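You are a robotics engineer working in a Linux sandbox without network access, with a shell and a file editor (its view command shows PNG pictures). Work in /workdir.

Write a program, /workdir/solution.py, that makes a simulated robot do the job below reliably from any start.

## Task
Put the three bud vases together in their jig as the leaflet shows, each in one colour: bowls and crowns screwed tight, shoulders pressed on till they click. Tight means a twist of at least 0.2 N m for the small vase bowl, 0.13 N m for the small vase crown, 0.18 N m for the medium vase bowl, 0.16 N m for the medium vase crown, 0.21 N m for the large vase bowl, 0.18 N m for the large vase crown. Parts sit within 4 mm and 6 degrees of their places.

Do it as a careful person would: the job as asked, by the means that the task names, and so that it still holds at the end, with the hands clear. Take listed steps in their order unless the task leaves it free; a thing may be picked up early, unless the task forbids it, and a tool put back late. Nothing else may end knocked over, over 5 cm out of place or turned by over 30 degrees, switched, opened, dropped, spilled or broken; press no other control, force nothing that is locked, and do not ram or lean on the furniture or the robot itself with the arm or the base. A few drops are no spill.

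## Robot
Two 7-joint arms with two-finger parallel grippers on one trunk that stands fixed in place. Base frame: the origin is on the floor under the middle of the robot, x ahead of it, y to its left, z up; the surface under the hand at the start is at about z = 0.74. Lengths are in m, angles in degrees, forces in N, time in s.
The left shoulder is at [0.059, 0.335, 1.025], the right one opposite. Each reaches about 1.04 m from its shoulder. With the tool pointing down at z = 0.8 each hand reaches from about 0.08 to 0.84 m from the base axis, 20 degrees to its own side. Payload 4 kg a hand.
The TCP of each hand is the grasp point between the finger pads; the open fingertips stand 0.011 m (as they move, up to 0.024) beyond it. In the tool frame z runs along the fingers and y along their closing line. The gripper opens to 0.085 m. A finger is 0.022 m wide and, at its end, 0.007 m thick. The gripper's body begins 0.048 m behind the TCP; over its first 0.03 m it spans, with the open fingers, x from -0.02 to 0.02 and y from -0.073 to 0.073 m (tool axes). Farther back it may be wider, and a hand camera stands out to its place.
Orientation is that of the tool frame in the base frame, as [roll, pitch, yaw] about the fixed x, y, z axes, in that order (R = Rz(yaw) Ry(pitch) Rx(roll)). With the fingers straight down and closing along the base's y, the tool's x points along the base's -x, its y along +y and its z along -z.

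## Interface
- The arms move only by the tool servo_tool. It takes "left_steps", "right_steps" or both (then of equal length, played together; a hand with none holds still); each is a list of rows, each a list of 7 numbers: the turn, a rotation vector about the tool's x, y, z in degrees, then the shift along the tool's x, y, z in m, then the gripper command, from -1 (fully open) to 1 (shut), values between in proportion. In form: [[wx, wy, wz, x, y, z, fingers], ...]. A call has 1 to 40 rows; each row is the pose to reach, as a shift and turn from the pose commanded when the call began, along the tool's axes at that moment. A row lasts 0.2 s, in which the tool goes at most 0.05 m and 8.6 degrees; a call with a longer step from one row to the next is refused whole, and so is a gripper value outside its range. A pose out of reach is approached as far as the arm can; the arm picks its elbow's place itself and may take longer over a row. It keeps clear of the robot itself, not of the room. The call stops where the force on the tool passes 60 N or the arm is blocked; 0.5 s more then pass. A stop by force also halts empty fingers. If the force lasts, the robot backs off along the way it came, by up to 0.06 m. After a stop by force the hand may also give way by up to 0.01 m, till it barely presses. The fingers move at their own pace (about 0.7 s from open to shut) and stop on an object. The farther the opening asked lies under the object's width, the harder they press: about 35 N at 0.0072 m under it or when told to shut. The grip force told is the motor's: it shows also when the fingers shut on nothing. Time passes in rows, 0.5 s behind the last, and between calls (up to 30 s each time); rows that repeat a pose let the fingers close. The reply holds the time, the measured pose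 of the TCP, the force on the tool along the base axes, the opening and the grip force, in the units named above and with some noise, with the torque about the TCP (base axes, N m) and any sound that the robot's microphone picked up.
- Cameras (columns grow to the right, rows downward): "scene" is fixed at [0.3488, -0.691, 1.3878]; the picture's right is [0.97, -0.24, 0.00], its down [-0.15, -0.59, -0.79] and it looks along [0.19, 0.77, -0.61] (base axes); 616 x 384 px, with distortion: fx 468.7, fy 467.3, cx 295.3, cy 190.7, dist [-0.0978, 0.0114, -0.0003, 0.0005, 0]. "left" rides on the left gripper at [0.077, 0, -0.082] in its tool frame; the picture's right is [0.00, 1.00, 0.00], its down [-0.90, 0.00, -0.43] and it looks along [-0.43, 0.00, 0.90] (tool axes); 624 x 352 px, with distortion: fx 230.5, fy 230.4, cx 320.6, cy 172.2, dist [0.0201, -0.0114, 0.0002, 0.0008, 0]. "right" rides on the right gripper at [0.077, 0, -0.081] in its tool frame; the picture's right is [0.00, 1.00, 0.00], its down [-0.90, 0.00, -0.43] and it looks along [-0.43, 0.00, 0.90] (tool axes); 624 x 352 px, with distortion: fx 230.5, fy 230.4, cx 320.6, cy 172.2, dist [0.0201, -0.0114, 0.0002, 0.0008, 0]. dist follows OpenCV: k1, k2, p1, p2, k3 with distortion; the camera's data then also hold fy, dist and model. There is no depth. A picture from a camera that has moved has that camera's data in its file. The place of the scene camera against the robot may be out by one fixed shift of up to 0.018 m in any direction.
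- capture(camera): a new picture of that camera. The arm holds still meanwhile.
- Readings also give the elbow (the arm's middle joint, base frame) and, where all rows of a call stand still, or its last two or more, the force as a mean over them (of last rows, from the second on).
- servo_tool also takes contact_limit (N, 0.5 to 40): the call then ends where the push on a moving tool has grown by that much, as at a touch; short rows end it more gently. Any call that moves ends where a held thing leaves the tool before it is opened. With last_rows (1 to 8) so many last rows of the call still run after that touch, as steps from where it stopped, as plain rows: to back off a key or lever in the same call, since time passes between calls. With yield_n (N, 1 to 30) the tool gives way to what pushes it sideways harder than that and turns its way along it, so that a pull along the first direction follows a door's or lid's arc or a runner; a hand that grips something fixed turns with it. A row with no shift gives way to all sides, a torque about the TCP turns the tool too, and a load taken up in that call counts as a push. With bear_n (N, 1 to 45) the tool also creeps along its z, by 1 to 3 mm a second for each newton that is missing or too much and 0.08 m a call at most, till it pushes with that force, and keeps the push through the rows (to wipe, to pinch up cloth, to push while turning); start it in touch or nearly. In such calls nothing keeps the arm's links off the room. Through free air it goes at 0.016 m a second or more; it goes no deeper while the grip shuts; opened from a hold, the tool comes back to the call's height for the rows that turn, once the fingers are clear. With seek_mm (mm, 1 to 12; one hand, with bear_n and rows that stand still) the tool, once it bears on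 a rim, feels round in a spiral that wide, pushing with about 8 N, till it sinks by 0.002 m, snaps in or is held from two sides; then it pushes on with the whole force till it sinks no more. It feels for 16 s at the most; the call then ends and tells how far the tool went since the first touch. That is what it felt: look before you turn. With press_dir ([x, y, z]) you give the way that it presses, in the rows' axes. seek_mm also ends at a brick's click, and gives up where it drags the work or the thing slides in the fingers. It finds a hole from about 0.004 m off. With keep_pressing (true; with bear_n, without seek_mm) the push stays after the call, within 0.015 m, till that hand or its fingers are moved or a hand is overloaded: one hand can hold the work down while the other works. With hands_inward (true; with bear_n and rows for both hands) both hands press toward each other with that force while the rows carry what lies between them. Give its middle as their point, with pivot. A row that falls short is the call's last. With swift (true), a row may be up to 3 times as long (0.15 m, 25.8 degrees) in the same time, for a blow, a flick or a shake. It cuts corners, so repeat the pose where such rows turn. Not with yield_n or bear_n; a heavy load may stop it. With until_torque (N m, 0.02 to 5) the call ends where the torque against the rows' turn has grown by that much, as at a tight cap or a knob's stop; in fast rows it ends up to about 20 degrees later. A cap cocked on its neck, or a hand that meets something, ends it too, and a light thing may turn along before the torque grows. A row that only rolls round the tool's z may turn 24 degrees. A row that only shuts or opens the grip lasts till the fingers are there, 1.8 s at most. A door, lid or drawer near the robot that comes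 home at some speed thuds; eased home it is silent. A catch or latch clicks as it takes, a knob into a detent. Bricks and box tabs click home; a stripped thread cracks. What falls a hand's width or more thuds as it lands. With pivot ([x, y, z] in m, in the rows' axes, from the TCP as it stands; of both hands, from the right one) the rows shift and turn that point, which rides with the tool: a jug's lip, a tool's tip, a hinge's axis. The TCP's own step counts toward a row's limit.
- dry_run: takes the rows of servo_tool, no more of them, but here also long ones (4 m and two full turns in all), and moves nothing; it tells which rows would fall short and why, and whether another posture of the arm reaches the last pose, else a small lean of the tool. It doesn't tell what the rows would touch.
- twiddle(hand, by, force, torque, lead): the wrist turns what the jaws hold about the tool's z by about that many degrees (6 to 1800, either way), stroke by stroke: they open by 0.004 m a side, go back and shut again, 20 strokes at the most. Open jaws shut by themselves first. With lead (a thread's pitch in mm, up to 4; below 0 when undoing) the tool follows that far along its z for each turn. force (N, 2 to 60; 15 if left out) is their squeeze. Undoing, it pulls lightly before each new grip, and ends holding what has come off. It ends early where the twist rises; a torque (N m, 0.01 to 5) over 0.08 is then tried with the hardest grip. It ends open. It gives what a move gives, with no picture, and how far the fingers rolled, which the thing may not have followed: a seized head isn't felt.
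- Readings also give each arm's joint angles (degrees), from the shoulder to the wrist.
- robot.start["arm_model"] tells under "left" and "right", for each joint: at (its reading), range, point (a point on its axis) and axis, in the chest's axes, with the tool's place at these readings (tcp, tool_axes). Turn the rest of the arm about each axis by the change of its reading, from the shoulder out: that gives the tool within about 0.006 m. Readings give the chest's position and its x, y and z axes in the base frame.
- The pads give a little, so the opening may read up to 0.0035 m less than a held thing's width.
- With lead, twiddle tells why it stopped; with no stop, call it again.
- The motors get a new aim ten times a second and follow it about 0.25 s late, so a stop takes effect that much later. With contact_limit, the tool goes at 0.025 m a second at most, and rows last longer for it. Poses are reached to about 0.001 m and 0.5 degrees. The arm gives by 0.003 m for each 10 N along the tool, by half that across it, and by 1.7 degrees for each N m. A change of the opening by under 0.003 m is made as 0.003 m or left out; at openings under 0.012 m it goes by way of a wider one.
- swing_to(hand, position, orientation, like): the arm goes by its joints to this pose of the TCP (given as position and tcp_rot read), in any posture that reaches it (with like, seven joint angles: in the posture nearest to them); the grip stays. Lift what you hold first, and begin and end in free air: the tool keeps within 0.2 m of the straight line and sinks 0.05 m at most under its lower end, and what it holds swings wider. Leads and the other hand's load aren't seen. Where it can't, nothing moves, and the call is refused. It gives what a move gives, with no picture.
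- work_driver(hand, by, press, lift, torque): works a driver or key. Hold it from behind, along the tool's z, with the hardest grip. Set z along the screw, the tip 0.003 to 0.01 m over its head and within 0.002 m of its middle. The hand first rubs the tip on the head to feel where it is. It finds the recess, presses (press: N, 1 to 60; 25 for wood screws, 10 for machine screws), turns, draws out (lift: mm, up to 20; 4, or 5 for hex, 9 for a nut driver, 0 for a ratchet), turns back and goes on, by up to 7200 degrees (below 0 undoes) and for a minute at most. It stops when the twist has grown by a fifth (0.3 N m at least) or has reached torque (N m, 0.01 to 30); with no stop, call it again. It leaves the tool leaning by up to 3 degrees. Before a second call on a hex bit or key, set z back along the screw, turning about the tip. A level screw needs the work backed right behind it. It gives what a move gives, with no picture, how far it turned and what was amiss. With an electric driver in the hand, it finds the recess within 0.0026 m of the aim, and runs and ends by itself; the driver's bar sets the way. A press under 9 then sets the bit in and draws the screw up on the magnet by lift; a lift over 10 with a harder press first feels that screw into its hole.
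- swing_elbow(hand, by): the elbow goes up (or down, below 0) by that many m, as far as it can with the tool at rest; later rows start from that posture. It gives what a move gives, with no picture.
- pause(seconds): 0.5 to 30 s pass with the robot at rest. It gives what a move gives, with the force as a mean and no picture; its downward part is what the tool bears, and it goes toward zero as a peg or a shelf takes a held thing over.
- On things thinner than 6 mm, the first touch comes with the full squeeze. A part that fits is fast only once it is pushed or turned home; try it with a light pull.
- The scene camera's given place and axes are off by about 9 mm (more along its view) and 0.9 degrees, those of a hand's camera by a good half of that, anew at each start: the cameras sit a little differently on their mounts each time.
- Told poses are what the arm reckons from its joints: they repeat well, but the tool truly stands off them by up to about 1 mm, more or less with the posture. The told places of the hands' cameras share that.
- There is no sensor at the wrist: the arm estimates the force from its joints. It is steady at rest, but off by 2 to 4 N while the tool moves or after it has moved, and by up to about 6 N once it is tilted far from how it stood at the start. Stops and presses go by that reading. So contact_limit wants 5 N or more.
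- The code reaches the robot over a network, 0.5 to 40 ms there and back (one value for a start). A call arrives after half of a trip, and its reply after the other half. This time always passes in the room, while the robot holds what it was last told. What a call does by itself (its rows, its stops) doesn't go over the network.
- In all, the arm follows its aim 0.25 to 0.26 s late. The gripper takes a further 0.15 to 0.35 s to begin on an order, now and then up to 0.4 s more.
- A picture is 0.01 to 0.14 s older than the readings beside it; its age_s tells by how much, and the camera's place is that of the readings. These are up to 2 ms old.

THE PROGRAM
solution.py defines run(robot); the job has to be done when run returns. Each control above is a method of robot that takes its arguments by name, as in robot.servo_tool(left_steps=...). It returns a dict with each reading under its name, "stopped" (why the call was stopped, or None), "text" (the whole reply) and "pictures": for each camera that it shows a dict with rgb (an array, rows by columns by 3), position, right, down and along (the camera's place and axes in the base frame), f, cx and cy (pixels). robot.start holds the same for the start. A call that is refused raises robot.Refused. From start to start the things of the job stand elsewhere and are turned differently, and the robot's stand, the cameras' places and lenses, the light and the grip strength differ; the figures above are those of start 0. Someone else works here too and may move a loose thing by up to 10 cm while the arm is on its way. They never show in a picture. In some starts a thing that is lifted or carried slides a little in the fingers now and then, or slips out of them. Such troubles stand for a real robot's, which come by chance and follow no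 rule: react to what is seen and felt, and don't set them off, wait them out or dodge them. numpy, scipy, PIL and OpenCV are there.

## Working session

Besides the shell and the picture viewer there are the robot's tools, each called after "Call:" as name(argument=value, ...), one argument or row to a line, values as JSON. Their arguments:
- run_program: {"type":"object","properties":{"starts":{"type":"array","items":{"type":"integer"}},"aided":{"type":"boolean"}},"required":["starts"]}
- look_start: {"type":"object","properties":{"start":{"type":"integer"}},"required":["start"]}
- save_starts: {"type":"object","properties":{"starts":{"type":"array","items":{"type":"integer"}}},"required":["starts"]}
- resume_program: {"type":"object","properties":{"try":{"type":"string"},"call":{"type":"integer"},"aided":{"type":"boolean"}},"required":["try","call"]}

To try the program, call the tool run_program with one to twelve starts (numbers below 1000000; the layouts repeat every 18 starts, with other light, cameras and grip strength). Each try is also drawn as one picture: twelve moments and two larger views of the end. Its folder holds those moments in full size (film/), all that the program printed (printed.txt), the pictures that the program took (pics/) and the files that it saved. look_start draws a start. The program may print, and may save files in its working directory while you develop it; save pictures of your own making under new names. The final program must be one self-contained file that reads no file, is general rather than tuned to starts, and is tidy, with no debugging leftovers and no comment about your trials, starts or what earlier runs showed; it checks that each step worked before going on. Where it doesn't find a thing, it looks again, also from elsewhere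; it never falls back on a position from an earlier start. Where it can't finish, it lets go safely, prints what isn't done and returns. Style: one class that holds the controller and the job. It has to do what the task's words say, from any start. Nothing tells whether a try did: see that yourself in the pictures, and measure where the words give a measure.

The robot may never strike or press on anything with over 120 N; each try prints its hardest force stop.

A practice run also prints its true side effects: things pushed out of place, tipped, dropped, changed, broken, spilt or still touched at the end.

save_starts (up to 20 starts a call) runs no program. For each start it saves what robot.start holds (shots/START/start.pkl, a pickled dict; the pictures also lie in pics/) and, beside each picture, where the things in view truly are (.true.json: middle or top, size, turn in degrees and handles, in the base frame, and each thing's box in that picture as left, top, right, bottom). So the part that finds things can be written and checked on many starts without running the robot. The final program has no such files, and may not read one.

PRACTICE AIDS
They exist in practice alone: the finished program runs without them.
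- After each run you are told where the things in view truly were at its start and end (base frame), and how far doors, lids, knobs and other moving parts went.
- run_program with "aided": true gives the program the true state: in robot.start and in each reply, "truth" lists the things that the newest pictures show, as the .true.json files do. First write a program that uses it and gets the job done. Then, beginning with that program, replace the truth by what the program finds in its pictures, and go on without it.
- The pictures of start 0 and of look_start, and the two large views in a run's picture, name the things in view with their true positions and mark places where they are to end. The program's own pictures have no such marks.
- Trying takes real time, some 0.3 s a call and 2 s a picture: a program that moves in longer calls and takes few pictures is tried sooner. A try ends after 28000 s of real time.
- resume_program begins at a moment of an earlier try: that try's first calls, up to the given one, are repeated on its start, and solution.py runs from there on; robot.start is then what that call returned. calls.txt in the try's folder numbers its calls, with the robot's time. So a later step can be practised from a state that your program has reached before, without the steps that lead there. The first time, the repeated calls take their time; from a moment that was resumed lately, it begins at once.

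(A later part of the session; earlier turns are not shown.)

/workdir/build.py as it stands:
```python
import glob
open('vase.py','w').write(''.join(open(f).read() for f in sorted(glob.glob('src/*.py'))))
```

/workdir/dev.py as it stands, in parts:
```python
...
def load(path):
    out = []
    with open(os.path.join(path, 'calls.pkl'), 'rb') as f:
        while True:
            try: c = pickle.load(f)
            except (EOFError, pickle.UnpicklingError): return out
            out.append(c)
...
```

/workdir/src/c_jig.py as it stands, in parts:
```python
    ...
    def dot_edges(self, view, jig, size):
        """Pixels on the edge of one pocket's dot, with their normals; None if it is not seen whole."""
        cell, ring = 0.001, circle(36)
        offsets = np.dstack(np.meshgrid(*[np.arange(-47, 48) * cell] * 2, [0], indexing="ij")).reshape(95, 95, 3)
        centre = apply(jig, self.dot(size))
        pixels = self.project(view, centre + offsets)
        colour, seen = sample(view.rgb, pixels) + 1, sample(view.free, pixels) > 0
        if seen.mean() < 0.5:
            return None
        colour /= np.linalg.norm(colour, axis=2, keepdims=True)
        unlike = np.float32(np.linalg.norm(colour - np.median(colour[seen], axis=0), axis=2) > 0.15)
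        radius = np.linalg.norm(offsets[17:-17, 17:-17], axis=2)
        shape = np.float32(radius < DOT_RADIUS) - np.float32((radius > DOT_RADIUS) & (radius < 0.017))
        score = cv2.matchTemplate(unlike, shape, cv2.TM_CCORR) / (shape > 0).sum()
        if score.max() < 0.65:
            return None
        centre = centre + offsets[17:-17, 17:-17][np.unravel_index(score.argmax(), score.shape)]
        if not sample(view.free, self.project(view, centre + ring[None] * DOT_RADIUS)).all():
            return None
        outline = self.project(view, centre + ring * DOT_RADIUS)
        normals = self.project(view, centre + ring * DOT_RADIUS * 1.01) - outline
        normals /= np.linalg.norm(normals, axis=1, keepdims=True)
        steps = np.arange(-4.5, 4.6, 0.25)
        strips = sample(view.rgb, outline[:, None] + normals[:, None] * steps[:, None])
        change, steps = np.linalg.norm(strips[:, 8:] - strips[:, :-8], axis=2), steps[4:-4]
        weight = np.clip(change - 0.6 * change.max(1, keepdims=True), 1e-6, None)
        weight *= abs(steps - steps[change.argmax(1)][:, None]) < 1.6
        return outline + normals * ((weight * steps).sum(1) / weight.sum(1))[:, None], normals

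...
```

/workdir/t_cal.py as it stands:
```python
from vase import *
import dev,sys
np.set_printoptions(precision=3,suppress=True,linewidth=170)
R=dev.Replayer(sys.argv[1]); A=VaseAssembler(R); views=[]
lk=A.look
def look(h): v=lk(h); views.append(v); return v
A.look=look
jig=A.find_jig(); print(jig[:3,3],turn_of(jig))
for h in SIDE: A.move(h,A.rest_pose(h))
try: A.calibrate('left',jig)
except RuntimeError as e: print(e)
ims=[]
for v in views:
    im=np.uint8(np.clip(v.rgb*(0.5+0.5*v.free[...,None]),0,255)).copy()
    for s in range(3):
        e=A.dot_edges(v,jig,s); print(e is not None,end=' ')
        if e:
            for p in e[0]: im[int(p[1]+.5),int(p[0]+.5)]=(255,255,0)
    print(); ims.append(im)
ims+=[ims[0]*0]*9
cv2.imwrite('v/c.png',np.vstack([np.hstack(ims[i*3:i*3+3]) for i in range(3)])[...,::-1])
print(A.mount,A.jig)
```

View /workdir/v/c.png

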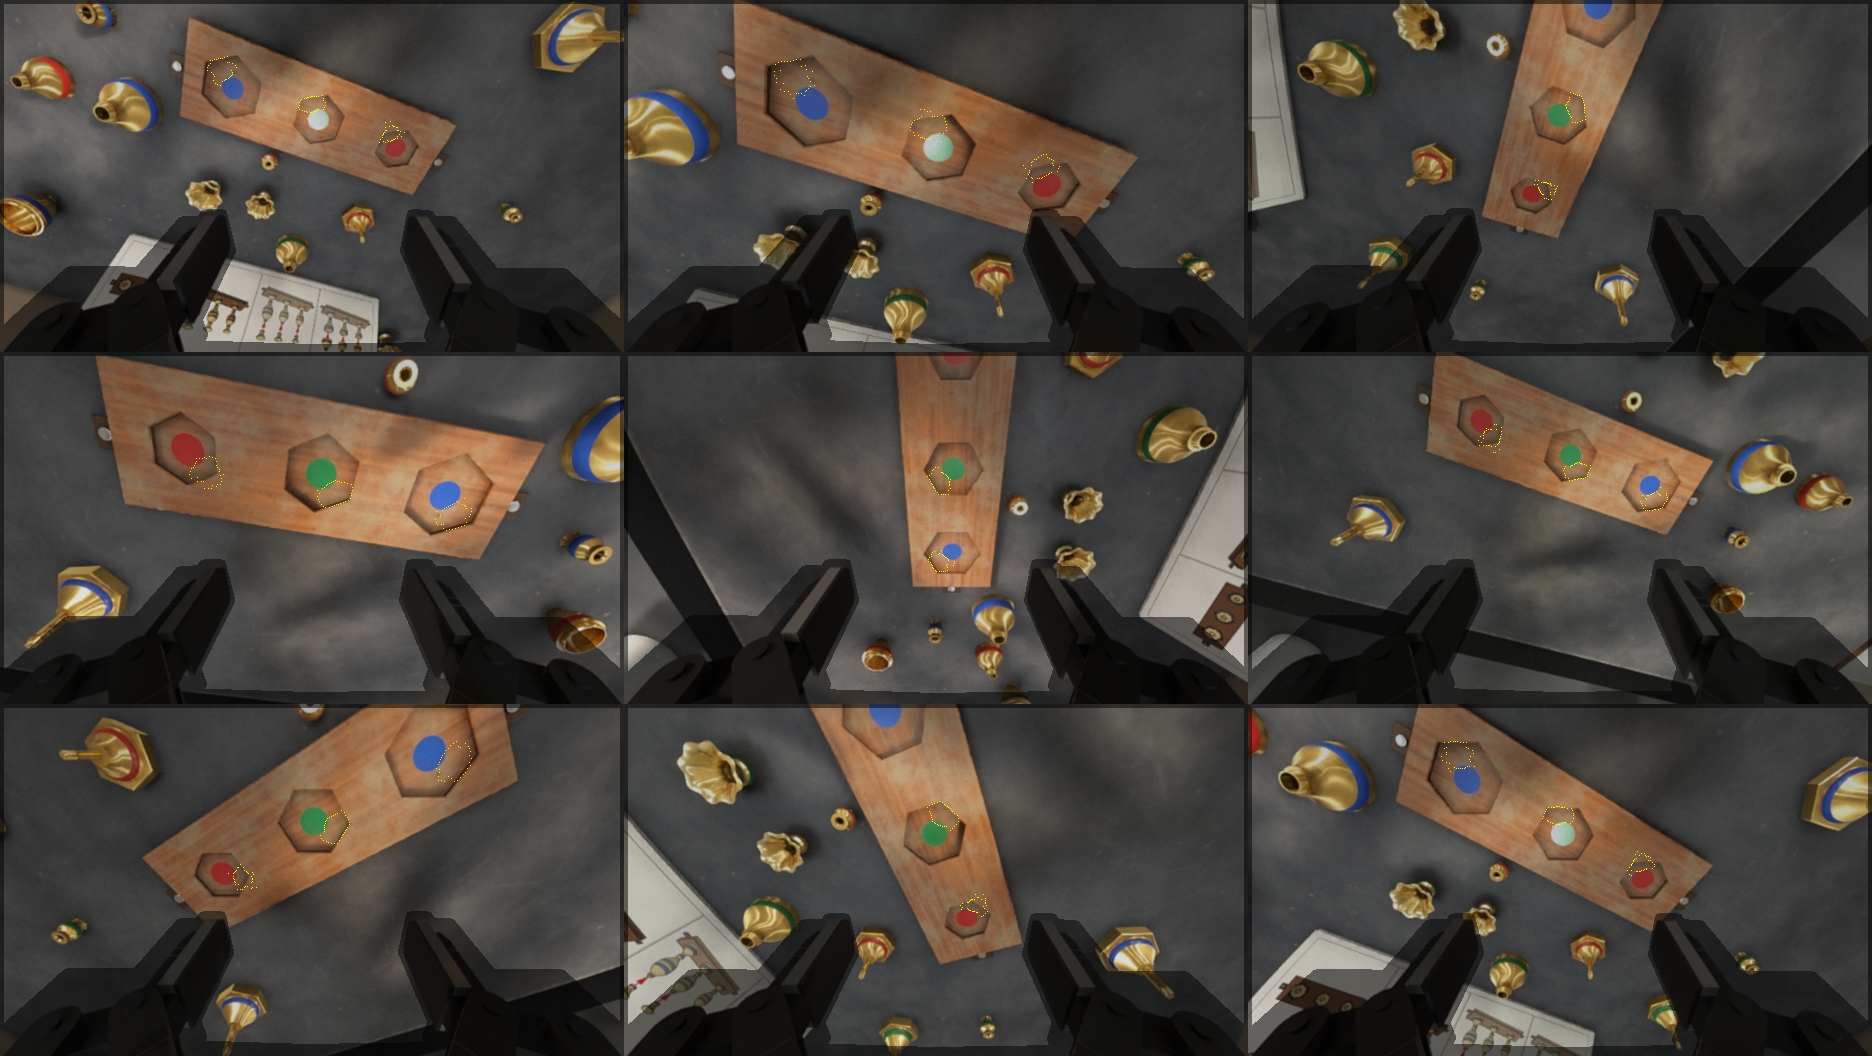

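```bash
cd /workdir; sed -i 's/radius = np.linalg.norm(offsets\[17:-17, 17:-17\], axis=2)/radius = np.linalg.norm(offsets[30:-30, 30:-30], axis=2)/' src/c_jig.py; python3 build.py; for k in 1 13 4; do python3 t_cal.py runs/011_start$k; done
```

```text
[ 0.551 -0.021  0.74 ] [0. 0. 0.]
True True True 
True True True 
True True False 
True True True 
False True True 
{'left': array([[ 1.   ,  0.   , -0.008,  0.003],
       [ 0.   ,  1.   ,  0.011,  0.001],
       [ 0.008, -0.011,  1.   ,  0.005],
       [ 0.   ,  0.   ,  0.   ,  1.   ]]), 'right': array([[1., 0., 0., 0.],
       [0., 1., 0., 0.],
       [0., 0., 1., 0.],
       [0., 0., 0., 1.]])} {'left': array([[ 1.   ,  0.003,  0.   ,  0.561],
       [-0.003,  1.   ,  0.   , -0.021],
       [ 0.   ,  0.   ,  1.   ,  0.74 ],
       [ 0.   ,  0.   ,  0.   ,  1.   ]])}
[ 0.557 -0.123  0.74 ] [0. 0. 0.]
True True True 
True True True 
True True False 
True True True 
False True True 
{'left': array([[ 1.   ,  0.001,  0.002,  0.004],
       [-0.001,  1.   , -0.005, -0.   ],
       [-0.002,  0.005,  1.   , -0.001],
       [ 0.   ,  0.   ,  0.   ,  1.   ]]), 'right': array([[1., 0., 0., 0.],
       [0., 1., 0., 0.],
       [0., 0., 1., 0.],
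       [0., 0., 0., 1.]])} {'left': array([[ 1.   ,  0.   ,  0.   ,  0.561],
       [-0.   ,  1.   ,  0.   , -0.119],
       [ 0.   ,  0.   ,  1.   ,  0.74 ],
       [ 0.   ,  0.   ,  0.   ,  1.   ]])}
[ 0.566 -0.042  0.74 ] [0. 0. 0.]
True True True 
True True True 
True True True 
True True True 
False True True 
{'left': array([[ 1.   ,  0.001,  0.001,  0.01 ],
       [-0.001,  1.   , -0.002, -0.002],
       [-0.001,  0.002,  1.   ,  0.011],
       [ 0.   ,  0.   ,  0.   ,  1.   ]]), 'right': array([[1., 0., 0., 0.],
       [0., 1., 0., 0.],
       [0., 0., 1., 0.],
       [0., 0., 0., 1.]])} {'left': array([[ 1.   ,  0.001,  0.   ,  0.562],
       [-0.001,  1.   ,  0.   , -0.02 ],
       [ 0.   ,  0.   ,  1.   ,  0.74 ],
       [ 0.   ,  0.   ,  0.   ,  1.   ]])}
```

Call:
run_program(
  starts=[1,13,4,17],
  aided=true,
)

```text
start 1: the program ran to its end; ended at 75 s after 49 calls; force stops 0; side effects: none; picture: runs/012_start1/film.png
truly, at the start (base frame, m): small vase foot middle [0.678, 0.082, 0.768], turned 66.0 degrees; small vase stem middle [0.633, -0.06, 0.75], turned -123.0 degrees; medium vase foot middle [0.722, 0.247, 0.771], turned 58.0 degrees; medium vase stem middle [0.592, 0.271, 0.751], turned 28.0 degrees; large vase foot middle [0.4, 0.187, 0.774], turned 73.0 degrees; large vase stem middle [0.54, -0.255, 0.753], turned 66.0 degrees; small vase bowl middle [0.454, -0.296, 0.757], turned -58.0 degrees; small vase shoulder middle [0.623, -0.316, 0.759], turned -24.0 degrees; small vase crown middle [0.694, -0.054, 0.754], turned 88.0 degrees; medium vase bowl middle [0.671, -0.411, 0.759], turned -122.0 degrees; medium vase shoulder middle [0.769, 0.011, 0.762], turned -59.0 degrees; medium vase crown middle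 [0.7, -0.124, 0.755], turned 3.0 degrees; large vase bowl middle [0.813, -0.347, 0.761], turned 85.0 degrees; large vase shoulder middle [0.622, -0.226, 0.764], turned -56.0 degrees; large vase crown middle [0.927, 0.252, 0.757], turned -100.0 degrees
truly, at the end (base frame, m): small vase foot middle [0.678, 0.082, 0.768], turned 66.0 degrees; small vase stem middle [0.633, -0.06, 0.75], turned -123.0 degrees; medium vase foot middle [0.722, 0.247, 0.771], turned 58.0 degrees; medium vase stem middle [0.592, 0.271, 0.751], turned 28.0 degrees; large vase foot middle [0.4, 0.187, 0.774], turned 73.0 degrees; large vase stem middle [0.54, -0.255, 0.753], turned 66.0 degrees; small vase bowl middle [0.454, -0.296, 0.757], turned -58.0 degrees; small vase shoulder middle [0.623, -0.316, 0.759], turned -24.0 degrees; small vase crown middle [0.694, -0.054, 0.754], turned 88.0 degrees; medium vase bowl middle [0.671, -0.411, 0.759], turned -122.0 degrees; medium vase shoulder middle [0.769, 0.011, 0.762], turned -59.0 degrees; medium vase crown middle [0.7, -0.124, 0.755], turned 3.0 degrees; large vase bowl middle [0.813, -0.347, 0.761], turned 85.0 degrees; large vase shoulder middle [0.622, -0.226, 0.764], turned -56.0 degrees; large vase crown middle [0.927, 0.252, 0.757], turned -100.0 degrees
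 4, 7 at its end (1 is at the shoulder); short by 0.129 m and 29.0 degrees; no clear posture reaches the last pose from here)', 'truth': [{'name': 'small vase foot', 'centre': [0.678, 0.082, 0.768], 'size': [0.043, 0.049, 0.055], 'yaw': 66.0, 'tilt': 0, 'foot_top_z': [0.74, 0.795]}, {'name': 'small vase stem', 'centre': [0.633, -0.06, 0.75], 'size': [0.02, 0.02, 0.019], 'yaw': -123.0, 'tilt': 0, 'foot_top_z': [0.74, 0.759]}, {'name': 'medium vase foot', 'centre': [0.722, 0.247, 0.771], 'size': [0.05, 0.058, 0.061], 'yaw': 58.0, 'tilt': 0, 'foot_top_z': [0.74, 0.801]}, {'name': 'medium vase stem', 'centre': [0.592, 0.271, 0.751], 'size': [0.021, 0.021, 0.023], 'yaw': 28.0, 'tilt': 0, 'foot_top_z': [0.74, 0.763]}, {'name': 'large vase foot', 'centre': [0.4, 0.187, 0.774], 'size': [0.057, 0.066, 0.068], 'yaw': 73.0, 'tilt': 0, 'foot_top_z': [0.74, 0.808]}, {'name': 'large vase stem', 'centre': [0.54, -0.255, 0.753], 'size': [0.023, 0.023, 0.026], 'yaw': 66.0, 'tilt': 0, 'foot_top_z': [0.74, 0.766]}, {'name': 'small vase bowl', 'centre': [0.454, -0.296, 0.757], 'size': [0.044, 0.044, 0.034], 'yaw': -58.0, 'tilt': 0, 'foot_top_z': [0.74, 0.774]}, {'name': 'small vase shoulder', 'centre': [0.623, -0.316, 0.759], 'size': [0.045, 0.045, 0.039], 'yaw': -24.0, 'tilt': 0, 'foot_top_z': [0.74, 0.779]}, {'name': 'small vase crown', 'centre': [0.694, -0.054, 0.754], 'size': [0.037, 0.037, 0.027], 'yaw': 88.0, 'tilt': 0, 'foot_top_z': [0.74, 0.767]}, {'name': 'medium vase bowl', 'centre': [0.671, -0.411, 0.759], 'size': [0.052, 0.052, 0.038], 'yaw': -122.0, 'tilt': 0, 'foot_top_z': [0.74, 0.778]}, {'name': 'medium vase shoulder', 'centre': [0.769, 0.011, 0.762], 'size': [0.053, 0.053, 0.044], 'yaw': -59.0, 'tilt': 0, 'foot_top_z': [0.74, 0.784]}, {'name': 'medium vase crown', 'centre':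 [0.7, -0.124, 0.755], 'size': [0.043, 0.043, 0.03], 'yaw': 3.0, 'tilt': 0, 'foot_top_z': [0.74, 0.77]}, {'name': 'large vase bowl', 'centre': [0.813, -0.347, 0.761], 'size': [0.06, 0.06, 0.043], 'yaw': 85.0, 'tilt': 0, 'foot_top_z': [0.74, 0.783]}, {'name': 'large vase shoulder', 'centre': [0.622, -0.226, 0.764], 'size': [0.06, 0.06, 0.048], 'yaw': -56.0, 'tilt': 0, 'foot_top_z': [0.74, 0.789]}, {'name': 'large vase crown', 'centre': [0.927, 0.252, 0.757], 'size': [0.05, 0.05, 0.034], 'yaw': -100.0, 'tilt': 0, 'foot_top_z': [0.74, 0.774]}], 'pictures': {}}
{'servo_tool': [26, 52.94786882400513], 'capture': [22, 23.99415874481201], 'dry_run': [1, 1.4873449802398682]} 79.77836441993713 75.0

start 13: the program ran to its end; ended at 63 s after 49 calls; force stops 0; side effects: none; picture: runs/012_start13/film.png
truly, at the start (base frame, m): small vase foot middle [0.746, 0.118, 0.768], turned 81.0 degrees; small vase stem middle [0.401, 0.01, 0.75], turned 68.0 degrees; medium vase foot middle [0.45, 0.124, 0.771], turned -5.0 degrees; medium vase stem middle [0.643, -0.029, 0.751], turned 7.0 degrees; large vase foot middle [0.705, 0.244, 0.774], turned 30.0 degrees; large vase stem middle [0.691, -0.017, 0.753], turned -142.0 degrees; small vase bowl middle [0.436, -0.425, 0.757], turned -90.0 degrees; small vase shoulder middle [0.665, -0.097, 0.759], turned 2.0 degrees; small vase crown middle [0.764, 0.041, 0.754], turned 164.0 degrees; medium vase bowl middle [0.742, -0.253, 0.759], turned 5.0 degrees; medium vase shoulder middle [0.769, -0.177, 0.762], turned 80.0 degrees; medium vase crown middle [0.56, -0.33, 0.755], turned -178.0 degrees; large vase bowl middle [0.604, -0.417, 0.761], turned 138.0 degrees; large vase shoulder middle [0.764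, -0.377, 0.764], turned 138.0 degrees; large vase crown middle [0.572, 0.195, 0.757], turned 21.0 degrees
truly, at the end (base frame, m): small vase foot middle [0.746, 0.118, 0.768], turned 81.0 degrees; small vase stem middle [0.401, 0.01, 0.75], turned 68.0 degrees; medium vase foot middle [0.45, 0.124, 0.771], turned -5.0 degrees; medium vase stem middle [0.643, -0.029, 0.751], turned 7.0 degrees; large vase foot middle [0.705, 0.244, 0.774], turned 30.0 degrees; large vase stem middle [0.691, -0.017, 0.753], turned -142.0 degrees; small vase bowl middle [0.436, -0.425, 0.757], turned -90.0 degrees; small vase shoulder middle [0.665, -0.097, 0.759], turned 2.0 degrees; small vase crown middle [0.764, 0.041, 0.754], turned 164.0 degrees; medium vase bowl middle [0.742, -0.253, 0.759], turned 5.0 degrees; medium vase shoulder middle [0.769, -0.177, 0.762], turned 80.0 degrees; medium vase crown middle [0.56, -0.33, 0.755], turned -178.0 degrees; large vase bowl middle [0.604, -0.417, 0.761], turned 138.0 degrees; large vase shoulder middle [0.764, -0.377, 0.764], turned 138.0 degrees; large vase crown middle [0.572, 0.195, 0.757], turned 21.0 degrees
oint 7 at its end (1 is at the shoulder); short by 0.13 m and 30.0 degrees; no clear posture reaches the last pose from here)', 'truth': [{'name': 'small vase foot', 'centre': [0.746, 0.118, 0.768], 'size': [0.043, 0.049, 0.055], 'yaw': 81.0, 'tilt': 0, 'foot_top_z': [0.74, 0.795]}, {'name': 'small vase stem', 'centre': [0.401, 0.01, 0.75], 'size': [0.02, 0.02, 0.019], 'yaw': 68.0, 'tilt': 0, 'foot_top_z': [0.74, 0.759]}, {'name': 'medium vase foot', 'centre': [0.45, 0.124, 0.771], 'size': [0.05, 0.058, 0.061], 'yaw': -5.0, 'tilt': 0, 'foot_top_z': [0.74, 0.801]}, {'name': 'medium vase stem', 'centre': [0.643, -0.029,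 0.751], 'size': [0.021, 0.021, 0.023], 'yaw': 7.0, 'tilt': 0, 'foot_top_z': [0.74, 0.763]}, {'name': 'large vase foot', 'centre': [0.705, 0.244, 0.774], 'size': [0.057, 0.066, 0.068], 'yaw': 30.0, 'tilt': 0, 'foot_top_z': [0.74, 0.808]}, {'name': 'large vase stem', 'centre': [0.691, -0.017, 0.753], 'size': [0.023, 0.023, 0.026], 'yaw': -142.0, 'tilt': 0, 'foot_top_z': [0.74, 0.766]}, {'name': 'small vase bowl', 'centre': [0.436, -0.425, 0.757], 'size': [0.044, 0.044, 0.034], 'yaw': -90.0, 'tilt': 0, 'foot_top_z': [0.74, 0.774]}, {'name': 'small vase shoulder', 'centre': [0.665, -0.097, 0.759], 'size': [0.045, 0.045, 0.039], 'yaw': 2.0, 'tilt': 0, 'foot_top_z': [0.74, 0.779]}, {'name': 'small vase crown', 'centre': [0.764, 0.041, 0.754], 'size': [0.037, 0.037, 0.027], 'yaw': 164.0, 'tilt': 0, 'foot_top_z': [0.74, 0.767]}, {'name': 'medium vase bowl', 'centre': [0.742, -0.253, 0.759], 'size': [0.052, 0.052, 0.038], 'yaw': 5.0, 'tilt': 0, 'foot_top_z': [0.74, 0.778]}, {'name': 'medium vase shoulder', 'centre': [0.769, -0.177, 0.762], 'size': [0.053, 0.053, 0.044], 'yaw': 80.0, 'tilt': 0, 'foot_top_z': [0.74, 0.784]}, {'name': 'medium vase crown', 'centre': [0.56, -0.33, 0.755], 'size': [0.043, 0.043, 0.03], 'yaw': -178.0, 'tilt': 0, 'foot_top_z': [0.74, 0.77]}, {'name': 'large vase bowl', 'centre': [0.604, -0.417, 0.761], 'size': [0.06, 0.06, 0.043], 'yaw': 138.0, 'tilt': 0, 'foot_top_z': [0.74, 0.783]}, {'name': 'large vase shoulder', 'centre': [0.764, -0.377, 0.764], 'size': [0.06, 0.06, 0.048], 'yaw': 138.0, 'tilt': 0, 'foot_top_z': [0.74, 0.789]}, {'name': 'large vase crown', 'centre': [0.572, 0.195, 0.757], 'size': [0.05, 0.05, 0.034], 'yaw': 21.0, 'tilt': 0, 'foot_top_z': [0.74, 0.774]}], 'pictures': {}}
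{'servo_tool': [26, 47.299439668655396], 'capture': [22, 24.794107675552368], 'dry_run': [1, 0.8588581085205078]} 74.34860181808472 63.4

start 4: the program ran to its end; ended at 77 s after 49 calls; force stops 0; side effects: none; picture: runs/012_start4/film.png
truly, at the start (base frame, m): small vase foot middle [0.665, 0.146, 0.768], turned -1.0 degrees; small vase stem middle [0.666, -0.005, 0.75], turned -134.0 degrees; medium vase foot middle [0.45, 0.249, 0.771], turned -85.0 degrees; medium vase stem middle [0.48, 0.326, 0.751], turned 110.0 degrees; large vase foot middle [0.579, 0.223, 0.774], turned -164.0 degrees; large vase stem middle [0.78, -0.013, 0.753], turned 67.0 degrees; small vase bowl middle [0.718, -0.335, 0.757], turned 172.0 degrees; small vase shoulder middle [0.655, -0.414, 0.759], turned 114.0 degrees; small vase crown middle [0.483, -0.039, 0.754], turned 141.0 degrees; medium vase bowl middle [0.398, -0.026, 0.759], turned -142.0 degrees; medium vase shoulder middle [0.454, 0.14, 0.762], turned 22.0 degrees; medium vase crown middle [0.886, -0.333, 0.755], turned -172.0 degrees; large vase bowl middle [0.637, -0.263, 0.761], turned 10.0 degrees; large vase shoulder middle [0.434, -0.196, 0.764], turned 42.0 degrees; large vase crown middle [0.66, 0.315, 0.757], turned -173.0 degrees
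truly, at the end (base frame, m): small vase foot middle [0.665, 0.146, 0.768], turned -1.0 degrees; small vase stem middle [0.666, -0.005, 0.75], turned -134.0 degrees; medium vase foot middle [0.45, 0.249, 0.771], turned -85.0 degrees; medium vase stem middle [0.48, 0.326, 0.751], turned 110.0 degrees; large vase foot middle [0.579, 0.223, 0.774], turned -164.0 degrees; large vase stem middle [0.78, -0.013, 0.753], turned 67.0 degrees; small vase bowl middle [0.718, -0.335, 0.757], turned 172.0 degrees; small vase shoulder middle [0.655, -0.414, 0.759], turned 114.0 degrees; small vase crown middle [0.483, -0.039, 0.754], turned 141.0 degrees; medium vase bowl middle [0.398, -0.026, 0.759], turned -142.0 degrees; medium vase shoulder middle [0.454, 0.14, 0.762], turned 22.0 degrees; medium vase crown middle [0.886, -0.333, 0.755], turned -172.0 degrees; large vase bowl middle [0.637, -0.263, 0.761], turned 10.0 degrees; large vase shoulder middle [0.434, -0.196, 0.764], turned 42.0 degrees; large vase crown middle [0.66, 0.315, 0.757], turned -173.0 degrees
 its end (1 is at the shoulder); short by 0.129 m and 29.0 degrees; no clear posture reaches the last pose from here)', 'truth': [{'name': 'small vase foot', 'centre': [0.665, 0.146, 0.768], 'size': [0.043, 0.049, 0.055], 'yaw': -1.0, 'tilt': 0, 'foot_top_z': [0.74, 0.795]}, {'name': 'small vase stem', 'centre': [0.666, -0.005, 0.75], 'size': [0.02, 0.02, 0.019], 'yaw': -134.0, 'tilt': 0, 'foot_top_z': [0.74, 0.759]}, {'name': 'medium vase foot', 'centre': [0.45, 0.249, 0.771], 'size': [0.05, 0.058, 0.061], 'yaw': -85.0, 'tilt': 0, 'foot_top_z': [0.74, 0.801]}, {'name': 'medium vase stem', 'centre': [0.48, 0.326, 0.751], 'size': [0.021, 0.021, 0.023], 'yaw': 110.0, 'tilt': 0, 'foot_top_z': [0.74, 0.763]}, {'name':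 'large vase foot', 'centre': [0.579, 0.223, 0.774], 'size': [0.057, 0.066, 0.068], 'yaw': -164.0, 'tilt': 0, 'foot_top_z': [0.74, 0.808]}, {'name': 'large vase stem', 'centre': [0.78, -0.013, 0.753], 'size': [0.023, 0.023, 0.026], 'yaw': 67.0, 'tilt': 0, 'foot_top_z': [0.74, 0.766]}, {'name': 'small vase bowl', 'centre': [0.718, -0.335, 0.757], 'size': [0.044, 0.044, 0.034], 'yaw': 172.0, 'tilt': 0, 'foot_top_z': [0.74, 0.774]}, {'name': 'small vase shoulder', 'centre': [0.655, -0.414, 0.759], 'size': [0.045, 0.045, 0.039], 'yaw': 114.0, 'tilt': 0, 'foot_top_z': [0.74, 0.779]}, {'name': 'small vase crown', 'centre': [0.483, -0.039, 0.754], 'size': [0.037, 0.037, 0.027], 'yaw': 141.0, 'tilt': 0, 'foot_top_z': [0.74, 0.767]}, {'name': 'medium vase bowl', 'centre': [0.398, -0.026, 0.759], 'size': [0.052, 0.052, 0.038], 'yaw': -142.0, 'tilt': 0, 'foot_top_z': [0.74, 0.778]}, {'name': 'medium vase shoulder', 'centre': [0.454, 0.14, 0.762], 'size': [0.053, 0.053, 0.044], 'yaw': 22.0, 'tilt': 0, 'foot_top_z': [0.74, 0.784]}, {'name': 'medium vase crown', 'centre': [0.886, -0.333, 0.755], 'size': [0.043, 0.043, 0.03], 'yaw': -172.0, 'tilt': 0, 'foot_top_z': [0.74, 0.77]}, {'name': 'large vase bowl', 'centre': [0.637, -0.263, 0.761], 'size': [0.06, 0.06, 0.043], 'yaw': 10.0, 'tilt': 0, 'foot_top_z': [0.74, 0.783]}, {'name': 'large vase shoulder', 'centre': [0.434, -0.196, 0.764], 'size': [0.06, 0.06, 0.048], 'yaw': 42.0, 'tilt': 0, 'foot_top_z': [0.74, 0.789]}, {'name': 'large vase crown', 'centre': [0.66, 0.315, 0.757], 'size': [0.05, 0.05, 0.034], 'yaw': -173.0, 'tilt': 0, 'foot_top_z': [0.74, 0.774]}], 'pictures': {}}
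{'servo_tool': [26, 53.921207427978516], 'capture': [22, 24.95523738861084], 'dry_run': [1, 1.3285670280456543]} 81.56908893585205 76.6

start 17: the program ran to its end; ended at 61 s after 49 calls; force stops 0; side effects: none; picture: runs/012_start17/film.png
truly, at the start (base frame, m): small vase foot middle [0.407, 0.276, 0.768], turned 10.0 degrees; small vase stem middle [0.588, 0.131, 0.75], turned 67.0 degrees; medium vase foot middle [0.636, 0.311, 0.771], turned 30.0 degrees; medium vase stem middle [0.707, -0.081, 0.751], turned -16.0 degrees; large vase foot middle [0.458, 0.181, 0.774], turned -86.0 degrees; large vase stem middle [0.742, -0.038, 0.753], turned -176.0 degrees; small vase bowl middle [0.33, -0.281, 0.757], turned 88.0 degrees; small vase shoulder middle [0.629, -0.45, 0.759], turned -65.0 degrees; small vase crown middle [0.598, -0.036, 0.754], turned 5.0 degrees; medium vase bowl middle [0.397, -0.42, 0.759], turned -176.0 degrees; medium vase shoulder middle [0.395, -0.2, 0.762], turned 70.0 degrees; medium vase crown middle [0.638, -0.362, 0.755], turned -115.0 degrees; large vase bowl middle [0.543, -0.363, 0.761], turned -98.0 degrees; large vase shoulder middle [0.691, -0.235, 0.764], turned 165.0 degrees; large vase crown middle [0.652, 0.15, 0.757], turned 131.0 degrees; leaflet middle [0.88, -0.067, 0.873], turned -89.0 degrees
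truly, at the end (base frame, m): small vase foot middle [0.407, 0.276, 0.768], turned 10.0 degrees; small vase stem middle [0.588, 0.131, 0.75], turned 67.0 degrees; medium vase foot middle [0.636, 0.311, 0.771], turned 30.0 degrees; medium vase stem middle [0.707, -0.081, 0.751], turned -16.0 degrees; large vase foot middle [0.458, 0.181, 0.774], turned -86.0 degrees; large vase stem middle [0.742, -0.038, 0.753], turned -176.0 degrees; small vase bowl middle [0.33, -0.281, 0.757], turned 88.0 degrees; small vase shoulder middle [0.629, -0.45, 0.759], turned -65.0 degrees; small vase crown middle [0.598, -0.036, 0.754], turned 5.0 degrees; medium vase bowl middle [0.397, -0.42, 0.759], turned -176.0 degrees; medium vase shoulder middle [0.395, -0.2, 0.762], turned 70.0 degrees; medium vase crown middle [0.638, -0.362, 0.755], turned -115.0 degrees; large vase bowl middle [0.543, -0.363, 0.761], turned -98.0 degrees; large vase shoulder middle [0.691, -0.235, 0.764], turned 165.0 degrees; large vase crown middle [0.652, 0.15, 0.757], turned 131.0 degrees
7 at its end (1 is at the shoulder); short by 0.13 m and 30.0 degrees; no clear posture reaches the last pose from here)', 'truth': [{'name': 'small vase foot', 'centre': [0.407, 0.276, 0.768], 'size': [0.043, 0.049, 0.055], 'yaw': 10.0, 'tilt': 0, 'foot_top_z': [0.74, 0.795]}, {'name': 'small vase stem', 'centre': [0.588, 0.131, 0.75], 'size': [0.02, 0.02, 0.019], 'yaw': 67.0, 'tilt': 0, 'foot_top_z': [0.74, 0.759]}, {'name': 'medium vase foot', 'centre': [0.636, 0.311, 0.771], 'size': [0.05, 0.058, 0.061], 'yaw': 30.0, 'tilt': 0, 'foot_top_z': [0.74, 0.801]}, {'name': 'medium vase stem', 'centre': [0.707, -0.081, 0.751], 'size': [0.021, 0.021, 0.023], 'yaw': -16.0, 'tilt': 0, 'foot_top_z': [0.74, 0.763]}, {'name': 'large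 vase foot', 'centre': [0.458, 0.181, 0.774], 'size': [0.057, 0.066, 0.068], 'yaw': -86.0, 'tilt': 0, 'foot_top_z': [0.74, 0.808]}, {'name': 'large vase stem', 'centre': [0.742, -0.038, 0.753], 'size': [0.023, 0.023, 0.026], 'yaw': -176.0, 'tilt': 0, 'foot_top_z': [0.74, 0.766]}, {'name': 'small vase bowl', 'centre': [0.33, -0.281, 0.757], 'size': [0.044, 0.044, 0.034], 'yaw': 88.0, 'tilt': 0, 'foot_top_z': [0.74, 0.774]}, {'name': 'small vase shoulder', 'centre': [0.629, -0.45, 0.759], 'size': [0.045, 0.045, 0.039], 'yaw': -65.0, 'tilt': 0, 'foot_top_z': [0.74, 0.779]}, {'name': 'small vase crown', 'centre': [0.598, -0.036, 0.754], 'size': [0.037, 0.037, 0.027], 'yaw': 5.0, 'tilt': 0, 'foot_top_z': [0.74, 0.767]}, {'name': 'medium vase bowl', 'centre': [0.397, -0.42, 0.759], 'size': [0.052, 0.052, 0.038], 'yaw': -176.0, 'tilt': 0, 'foot_top_z': [0.74, 0.778]}, {'name': 'medium vase shoulder', 'centre': [0.395, -0.2, 0.762], 'size': [0.053, 0.053, 0.044], 'yaw': 70.0, 'tilt': 0, 'foot_top_z': [0.74, 0.784]}, {'name': 'medium vase crown', 'centre': [0.638, -0.362, 0.755], 'size': [0.043, 0.043, 0.03], 'yaw': -115.0, 'tilt': 0, 'foot_top_z': [0.74, 0.77]}, {'name': 'large vase bowl', 'centre': [0.543, -0.363, 0.761], 'size': [0.06, 0.06, 0.043], 'yaw': -98.0, 'tilt': 0, 'foot_top_z': [0.74, 0.783]}, {'name': 'large vase shoulder', 'centre': [0.691, -0.235, 0.764], 'size': [0.06, 0.06, 0.048], 'yaw': 165.0, 'tilt': 0, 'foot_top_z': [0.74, 0.789]}, {'name': 'large vase crown', 'centre': [0.652, 0.15, 0.757], 'size': [0.05, 0.05, 0.034], 'yaw': 131.0, 'tilt': 0, 'foot_top_z': [0.74, 0.774]}], 'pictures': {}}
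{'servo_tool': [26, 48.256025552749634], 'capture': [22, 22.453060388565063], 'dry_run': [1, 0.9821267127990723]} 73.03450584411621 61.5
```

```bash
cd /workdir; cat runs/012_start13/printed.txt | cut -c1-900; for d in runs/012*; do grep -E "^(left|right) [0-9]" $d/printed.txt; done
```

```text
left 5 [ 3.41 -0.23 -1.44] [ 0.23  0.17 -0.07] [ 0.5615 -0.1193  0.74  ] [ 0.    0.   -0.02]
[0.4209, -0.0193, 0.9495] [38.4, 31.1, -9.1, 83.2, 5.5, 66.0, 116.5] [0.2329, 0.2, 1.386]
[0.5616, 0.0008, 0.9486] [29.2, 44.9, -9.0, 57.7, 6.4, 78.1, 128.3] [0.3211, 0.19, 1.3238]
[0.7015, -0.0193, 0.9507] [32.2, 51.5, -2.0, 46.7, 13.6, 65.5, 127.7] [0.3412, 0.1591, 1.2868]
[0.7019, 0.2403, 0.9494] [5.3, 37.3, -7.2, 75.4, 10.5, 48.1, 149.0] [0.3141, 0.312, 1.3601]
[0.561, 0.2414, 0.9498] [4.1, 31.9, -9.5, 81.7, 5.6, 66.6, 150.7] [0.281, 0.3189, 1.3819]
[0.4219, 0.2404, 0.9501] [3.6, 15.9, -12.7, 107.4, 4.2, 57.4, 146.9] [0.1741, 0.3279, 1.4298]
right 5 [-0.14 21.54 11.98] [ 0.1  -0.41 -0.02] [ 0.5788 -0.1306  0.74  ] [ 0.    0.   -0.13]
[0.4388, -0.2298, 0.9499] [63.8, 64.2, 111.7, 106.2, -58.6, 101.7, -144.6] [0.2411, 0.006, 1.2021]
[0.5789, -0.2505, 0.9507] [46.4, 64.2, 98.2, 79.8, -65.5, 101.6, -156.9] [0.3321, -0.0619, 1.202]
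[0.7187, -0.231, 0.9503] [43.7, 68.1, 97.4, 72.5, -81.4, 86.2, -163.6] [0.353, -0.068, 1.1758]
[0.7192, -0.4906, 0.9503] [15.9, 65.8, 91.9, 69.0, -84.1, 88.3, -140.8] [0.4351, -0.235, 1.192]
[0.5783, -0.4909, 0.9506] [18.5, 63.3, 94.8, 75.7, -65.0, 100.4, -134.3] [0.423, -0.221, 1.2079]
[0.4389, -0.4906, 0.9499] [26.5, 57.4, 102.4, 102.7, -55.3, 93.6, -114.1] [0.3862, -0.1821, 1.246]
{'stopped': None, 'text': 'left hand would fall short: row 3 (row 3: joint 7 at its end (1 is at the shoulder); short by 0.13 m and 30.0 degrees; no clear posture reaches the last pose from here)', 'left hand would fall short': 'row 3 (row 3: joint 7 at its end (1 is at the shoulder); short by 0.13 m and 30.0 degrees; no clear posture reaches the last pose from here)', 'truth': [{'name': 'small vase foot', 'centre': [0.746, 0.118, 0.768], 'size': [0.043, 0.049, 0.055], 'yaw': 81.0, 'tilt': 0, 'foot_top_z': [0.74, 0.795]}, {'name': 'small vase stem', 'centre': [0.401, 0.01, 0.75], 'size': [0.02, 0.02, 0.019], 'yaw': 68.0, 'tilt': 0, 'foot_top_z': [0.74, 0.759]}, {'name': 'medium vase foot', 'centre': [0.45, 0.124, 0.771], 'size': [0.05, 0.058, 0.061], 'yaw': -5.0, 'tilt': 0, 'foot_top_z': [0.74, 0.801]}, {'name': 'medium vase stem', 'centre': [0.643, -0.029, 0.751], 'size': [0.021, 0.021,
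{'servo_tool': [26, 47.299439668655396], 'capture': [22, 24.794107675552368], 'dry_run': [1, 0.8588581085205078]} 74.34860181808472 63.4
left 5 [3.06 0.75 5.2 ] [-0.65 -0.39 -0.45] [ 0.5607 -0.0209  0.74  ] [0.   0.   0.25]
right 5 [ 3.29 -0.73  5.92] [-0.68  0.1   0.06] [ 0.5616 -0.0202  0.74  ] [0.   0.   0.26]
left 5 [ 3.41 -0.23 -1.44] [ 0.23  0.17 -0.07] [ 0.5615 -0.1193  0.74  ] [ 0.    0.   -0.02]
right 5 [-0.14 21.54 11.98] [ 0.1  -0.41 -0.02] [ 0.5788 -0.1306  0.74  ] [ 0.    0.   -0.13]
left 5 [-1.63 -3.01  6.36] [0.13 0.11 0.03] [ 0.5116 -0.0697  0.74  ] [ 0.    0.   -0.37]
right 5 [ 0.92  3.94 14.16] [0.31 0.02 0.72] [ 0.5239 -0.0723  0.74  ] [ 0.    0.   -0.78]
left 5 [ 9.9  -2.31 10.77] [ 0.14  0.03 -0.06] [ 0.5624 -0.0205  0.74  ] [ 0.    0.   -0.08]
right 5 [-0.05 -4.93 16.81] [-0.17  0.26  0.03] [ 0.5625 -0.02    0.74  ] [0.   0.   0.62]
```

```bash
cd /workdir; python3 - <<'E'
import pickle,dev,numpy as np
for k in range(18):
    s=pickle.load(open(f'shots/{k}/start.pkl','rb')); print(k,s['left_position'],s['left_joint angles'],s['right_position'],s['right_joint angles'])
print(s['arm_model']['right'])
for k in (13,):
  for n,kw,r,dt in dev.load(f'runs/012_start{k}'):
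    if n=='servo_tool' and 'right_steps' in kw: print(len(kw['right_steps']),r['time_s'],r['right_position'],r['right_tcp_rot'],r['right_joint angles'],r['right_elbow'],[l[:100] for l in r['text'].split('\n') if not l.startswith(('left_','right_','chest','time_s'))])
E
```

```text
0 [0.4899, 0.2355, 1.0153] [-8.8, 22.5, -30.5, 87.5, 11.7, 73.1, 156.8] [0.4972, -0.2209, 1.0354] [-22.9, 32.4, -62.6, 82.3, 28.7, 82.4, 140.4]
1 [0.5177, 0.1641, 1.0084] [3.0, 28.7, -27.3, 79.0, 13.1, 75.5, 149.4] [0.4498, -0.3052, 1.075] [-47.1, 33.1, -85.7, 87.2, 33.0, 90.0, 142.2]
2 [0.4707, 0.2722, 1.017] [-35.4, 30.7, -68.0, 91.4, 28.9, 77.8, 143.8] [0.517, -0.1689, 0.9864] [-7.2, 33.5, -44.9, 81.9, 23.9, 74.3, 140.6]
3 [0.4745, 0.2648, 1.0633] [-14.8, 18.3, -33.0, 84.5, 10.0, 80.1, 161.5] [0.4317, -0.1575, 1.0709] [-5.9, 18.4, -42.5, 84.9, 12.4, 81.5, 143.0]
4 [0.513, 0.1813, 0.9798] [-7.9, 32.1, -42.5, 84.4, 22.2, 72.0, 142.9] [0.5099, -0.1886, 1.0169] [-12.8, 32.0, -51.0, 80.7, 24.8, 78.8, 141.4]
5 [0.5149, 0.174, 1.0315] [-4.4, 29.2, -38.7, 76.9, 18.0, 79.9, 146.2] [0.496, -0.2209, 1.0326] [-22.9, 32.5, -62.4, 82.7, 28.7, 82.0, 140.4]
6 [0.523, 0.1493, 1.0049] [-1.3, 32.6, -38.9, 77.1, 20.3, 77.2, 142.4] [0.5242, -0.3443, 0.9865] [-38.7, 38.9, -65.3, 85.7, 35.6, 78.3, 150.9]
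7 [0.4246, 0.1777, 1.0818] [3.5, 13.0, -24.3, 86.3, 5.3, 81.7, 152.0] [0.5074, -0.1938, 1.0194] [-13.9, 31.6, -51.5, 81.0, 24.6, 79.1, 142.0]
8 [0.4403, 0.1298, 1.0799] [11.7, 17.9, -22.6, 80.3, 6.8, 83.2, 146.0] [0.5491, -0.4079, 0.9831] [27.8, 40.7, 68.5, 82.6, -37.8, 82.1, -139.1]
9 [0.5155, 0.1718, 0.9802] [-11.1, 36.0, -52.1, 82.9, 28.7, 75.0, 136.8] [0.5096, -0.1883, 0.9986] [-11.8, 32.2, -48.5, 83.0, 24.3, 75.6, 141.7]
10 [0.5345, 0.0978, 1.0005] [9.5, 35.2, -30.5, 70.6, 17.4, 78.5, 141.3] [0.5348, -0.3279, 1.0008] [-35.5, 39.3, -65.6, 81.9, 35.7, 81.3, 149.7]
11 [0.4923, 0.2293, 1.0584] [-12.0, 22.9, -37.7, 80.6, 13.9, 81.3, 154.4] [0.4223, -0.1825, 1.0795] [-16.8, 17.6, -52.7, 86.7, 14.1, 82.6, 143.5]
12 [0.5534, 0.3269, 0.9789] [27.1, 32.3, 44.7, 83.2, -23.0, 73.8, -160.5] [0.5057, -0.1997, 1.0393] [-14.3, 29.9, -50.8, 79.1, 22.9, 81.5, 144.0]
13 [0.4584, 0.0335, 0.996] [34.2, 27.9, -3.7, 79.1, 1.8, 73.1, 142.0] [0.4711, -0.411, 1.088] [36.2, 25.1, 73.8, 83.3, -24.0, 89.4, -143.7]
14 [0.5228, 0.1495, 0.9984] [-1.5, 33.0, -39.2, 77.9, 20.8, 76.3, 142.0] [0.4741, -0.2663, 1.0473] [-36.8, 35.4, -79.0, 86.4, 34.7, 86.6, 137.8]
15 [0.4386, 0.1374, 1.0607] [-2.8, 21.1, -43.0, 83.7, 14.4, 80.8, 139.5] [0.4895, -0.236, 1.0612] [-27.2, 31.7, -67.6, 80.5, 29.1, 86.6, 141.2]
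16 [0.43, 0.1629, 1.0859] [-3.9, 16.6, -38.2, 83.2, 10.3, 83.7, 145.6] [0.4216, -0.184, 1.0779] [-15.2, 16.6, -49.5, 87.2, 12.6, 82.0, 145.1]
17 [0.5407, 0.0513, 1.0737] [23.0, 36.1, -15.8, 51.9, 9.3, 93.0, 144.6] [0.4741, -0.4101, 1.0167] [24.2, 21.2, 49.9, 92.8, -16.9, 73.9, -151.5]
{'at': [24.22, 21.2, 49.9, 92.79, -16.87, 73.91, -151.51], 'range': [[-175.0, 175.0], [-126.0, 126.0], [-175.0, 175.0], [2.0, 145.0], [-175.0, 175.0], [-117.0, 117.0], [-175.0, 175.0]], 'point': [[0.06, -0.33, -0.1284], [0.0622, -0.3349, 0.0], [0.1342, -0.3095, 0.1961], [0.2061, -0.2727, 0.3905], [0.3845, -0.3625, 0.3308], [0.4741, -0.4109, 0.3014], [0.4742, -0.4103, 0.1339]], 'axis': [[0.0, 0.0, 1.0], [-0.4102, 0.912, 0.0], [-0.3298, -0.1484, -0.9323], [0.3861, 0.88, -0.2766], [-0.8444, 0.4579, 0.278], [0.4772, 0.8788, 0.0022], [-0.0003, -0.0024, 1.0]], 'slides': [False, False, False, False, False, False, False], 'tcp': [0.4742, -0.41, -0.0081], 'tool_axes': [[-1.0, 0.0003, -0.0003], [0.0003, 1.0, 0.0024], [0.0003, 0.0024, -1.0]]}
8 5.7 [0.3, -0.3195, 1.0197] [179.9, 0.2, 150.2] [87.7, 33.8, 126.7, 119.9, -26.8, 82.6, -161.9] [0.085, -0.0929, 1.372] ["right joints allow a turn about the tool's z of: [60.0, -360.0]"]
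12 44.5 [0.5795, -0.1292, 0.9388] [-180.0, 0.0, 159.7] [52.4, 77.7, 115.3, 73.0, -84.8, 117.6, -175.6] [0.3228, -0.012, 1.109] ["right joints allow a turn about the tool's z of: [0.0, -350.0]"]
6 46.2 [0.581, -0.1248, 0.8499] [180.0, 0.0, 160.0] [56.0, 79.2, 100.9, 79.5, -81.1, 102.5, -174.5] [0.3019, 0.0069, 1.0971] ["right joints allow a turn about the tool's z of: [0.0, -360.0]"]
15 47.0 [0.58, -0.1249, 0.8508] [-179.9, 0.0, 159.0] [54.5, 85.7, 111.2, 79.6, -89.4, 111.6, -175.0] [0.3151, 0.0041, 1.0499] ['right hand out of reach, approached as far as the arm can: row 1 (row 1: joint 7 at its end (1 is at', "right joints allow a turn about the tool's z of: [0.0, -350.0]"]
25 47.8 [0.58, -0.1247, 0.8507] [-180.0, -0.1, 159.0] [54.5, 85.7, 111.1, 79.6, -89.4, 111.6, -175.0] [0.3152, 0.0041, 1.051] ['right hand out of reach, approached as far as the arm can: row 1 (row 1: joint 7 at its end (1 is at', "right joints allow a turn about the tool's z of: [0.0, -350.0]"]
35 48.5 [0.58, -0.1247, 0.8508] [-180.0, -0.1, 159.0] [54.5, 85.7, 111.1, 79.6, -89.4, 111.6, -175.0] [0.3152, 0.0041, 1.051] ['right hand out of reach, approached as far as the arm can: row 1 (row 1: joint 7 at its end (1 is at', "right joints allow a turn about the tool's z of: [0.0, -350.0]"]
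9 51.0 [0.4388, -0.2298, 0.9499] [179.9, -0.2, 164.8] [63.8, 64.2, 111.7, 106.2, -58.6, 101.7, -144.6] [0.2411, 0.006, 1.2021] ["right joints allow a turn about the tool's z of: [30.0, -360.0]"]
7 53.0 [0.5789, -0.2505, 0.9507] [-179.9, 0.1, 165.2] [46.4, 64.2, 98.2, 79.8, -65.5, 101.6, -156.9] [0.3321, -0.0619, 1.202] ["right joints allow a turn about the tool's z of: [20.0, -360.0]"]
7 54.9 [0.7187, -0.231, 0.9503] [174.5, 19.2, 163.9] [43.7, 68.1, 97.4, 72.5, -81.4, 86.2, -163.6] [0.353, -0.068, 1.1758] ["right joints allow a turn about the tool's z of: [10.0, -360.0]"]
10 57.4 [0.7192, -0.4906, 0.9503] [174.8, 19.4, 164.0] [15.9, 65.8, 91.9, 69.0, -84.1, 88.3, -140.8] [0.4351, -0.235, 1.192] ["right joints allow a turn about the tool's z of: [30.0, -320.0]"]
7 59.3 [0.5783, -0.4909, 0.9506] [180.0, 0.2, 165.0] [18.5, 63.3, 94.8, 75.7, -65.0, 100.4, -134.3] [0.423, -0.221, 1.2079] ["right joints allow a turn about the tool's z of: [40.0, -360.0]"]
7 61.2 [0.4389, -0.4906, 0.9499] [179.9, -0.2, 165.1] [26.5, 57.4, 102.4, 102.7, -55.3, 93.6, -114.1] [0.3862, -0.1821, 1.246] ["right joints allow a turn about the tool's z of: [70.0, -340.0]"]
8 63.4 [0.2999, -0.32, 1.0206] [180.0, 0.1, 150.1] [66.3, 53.7, 134.7, 119.6, -35.8, 101.6, -135.3] [0.212, -0.023, 1.27] ["right joints allow a turn about the tool's z of: [60.0, -360.0]"]
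```

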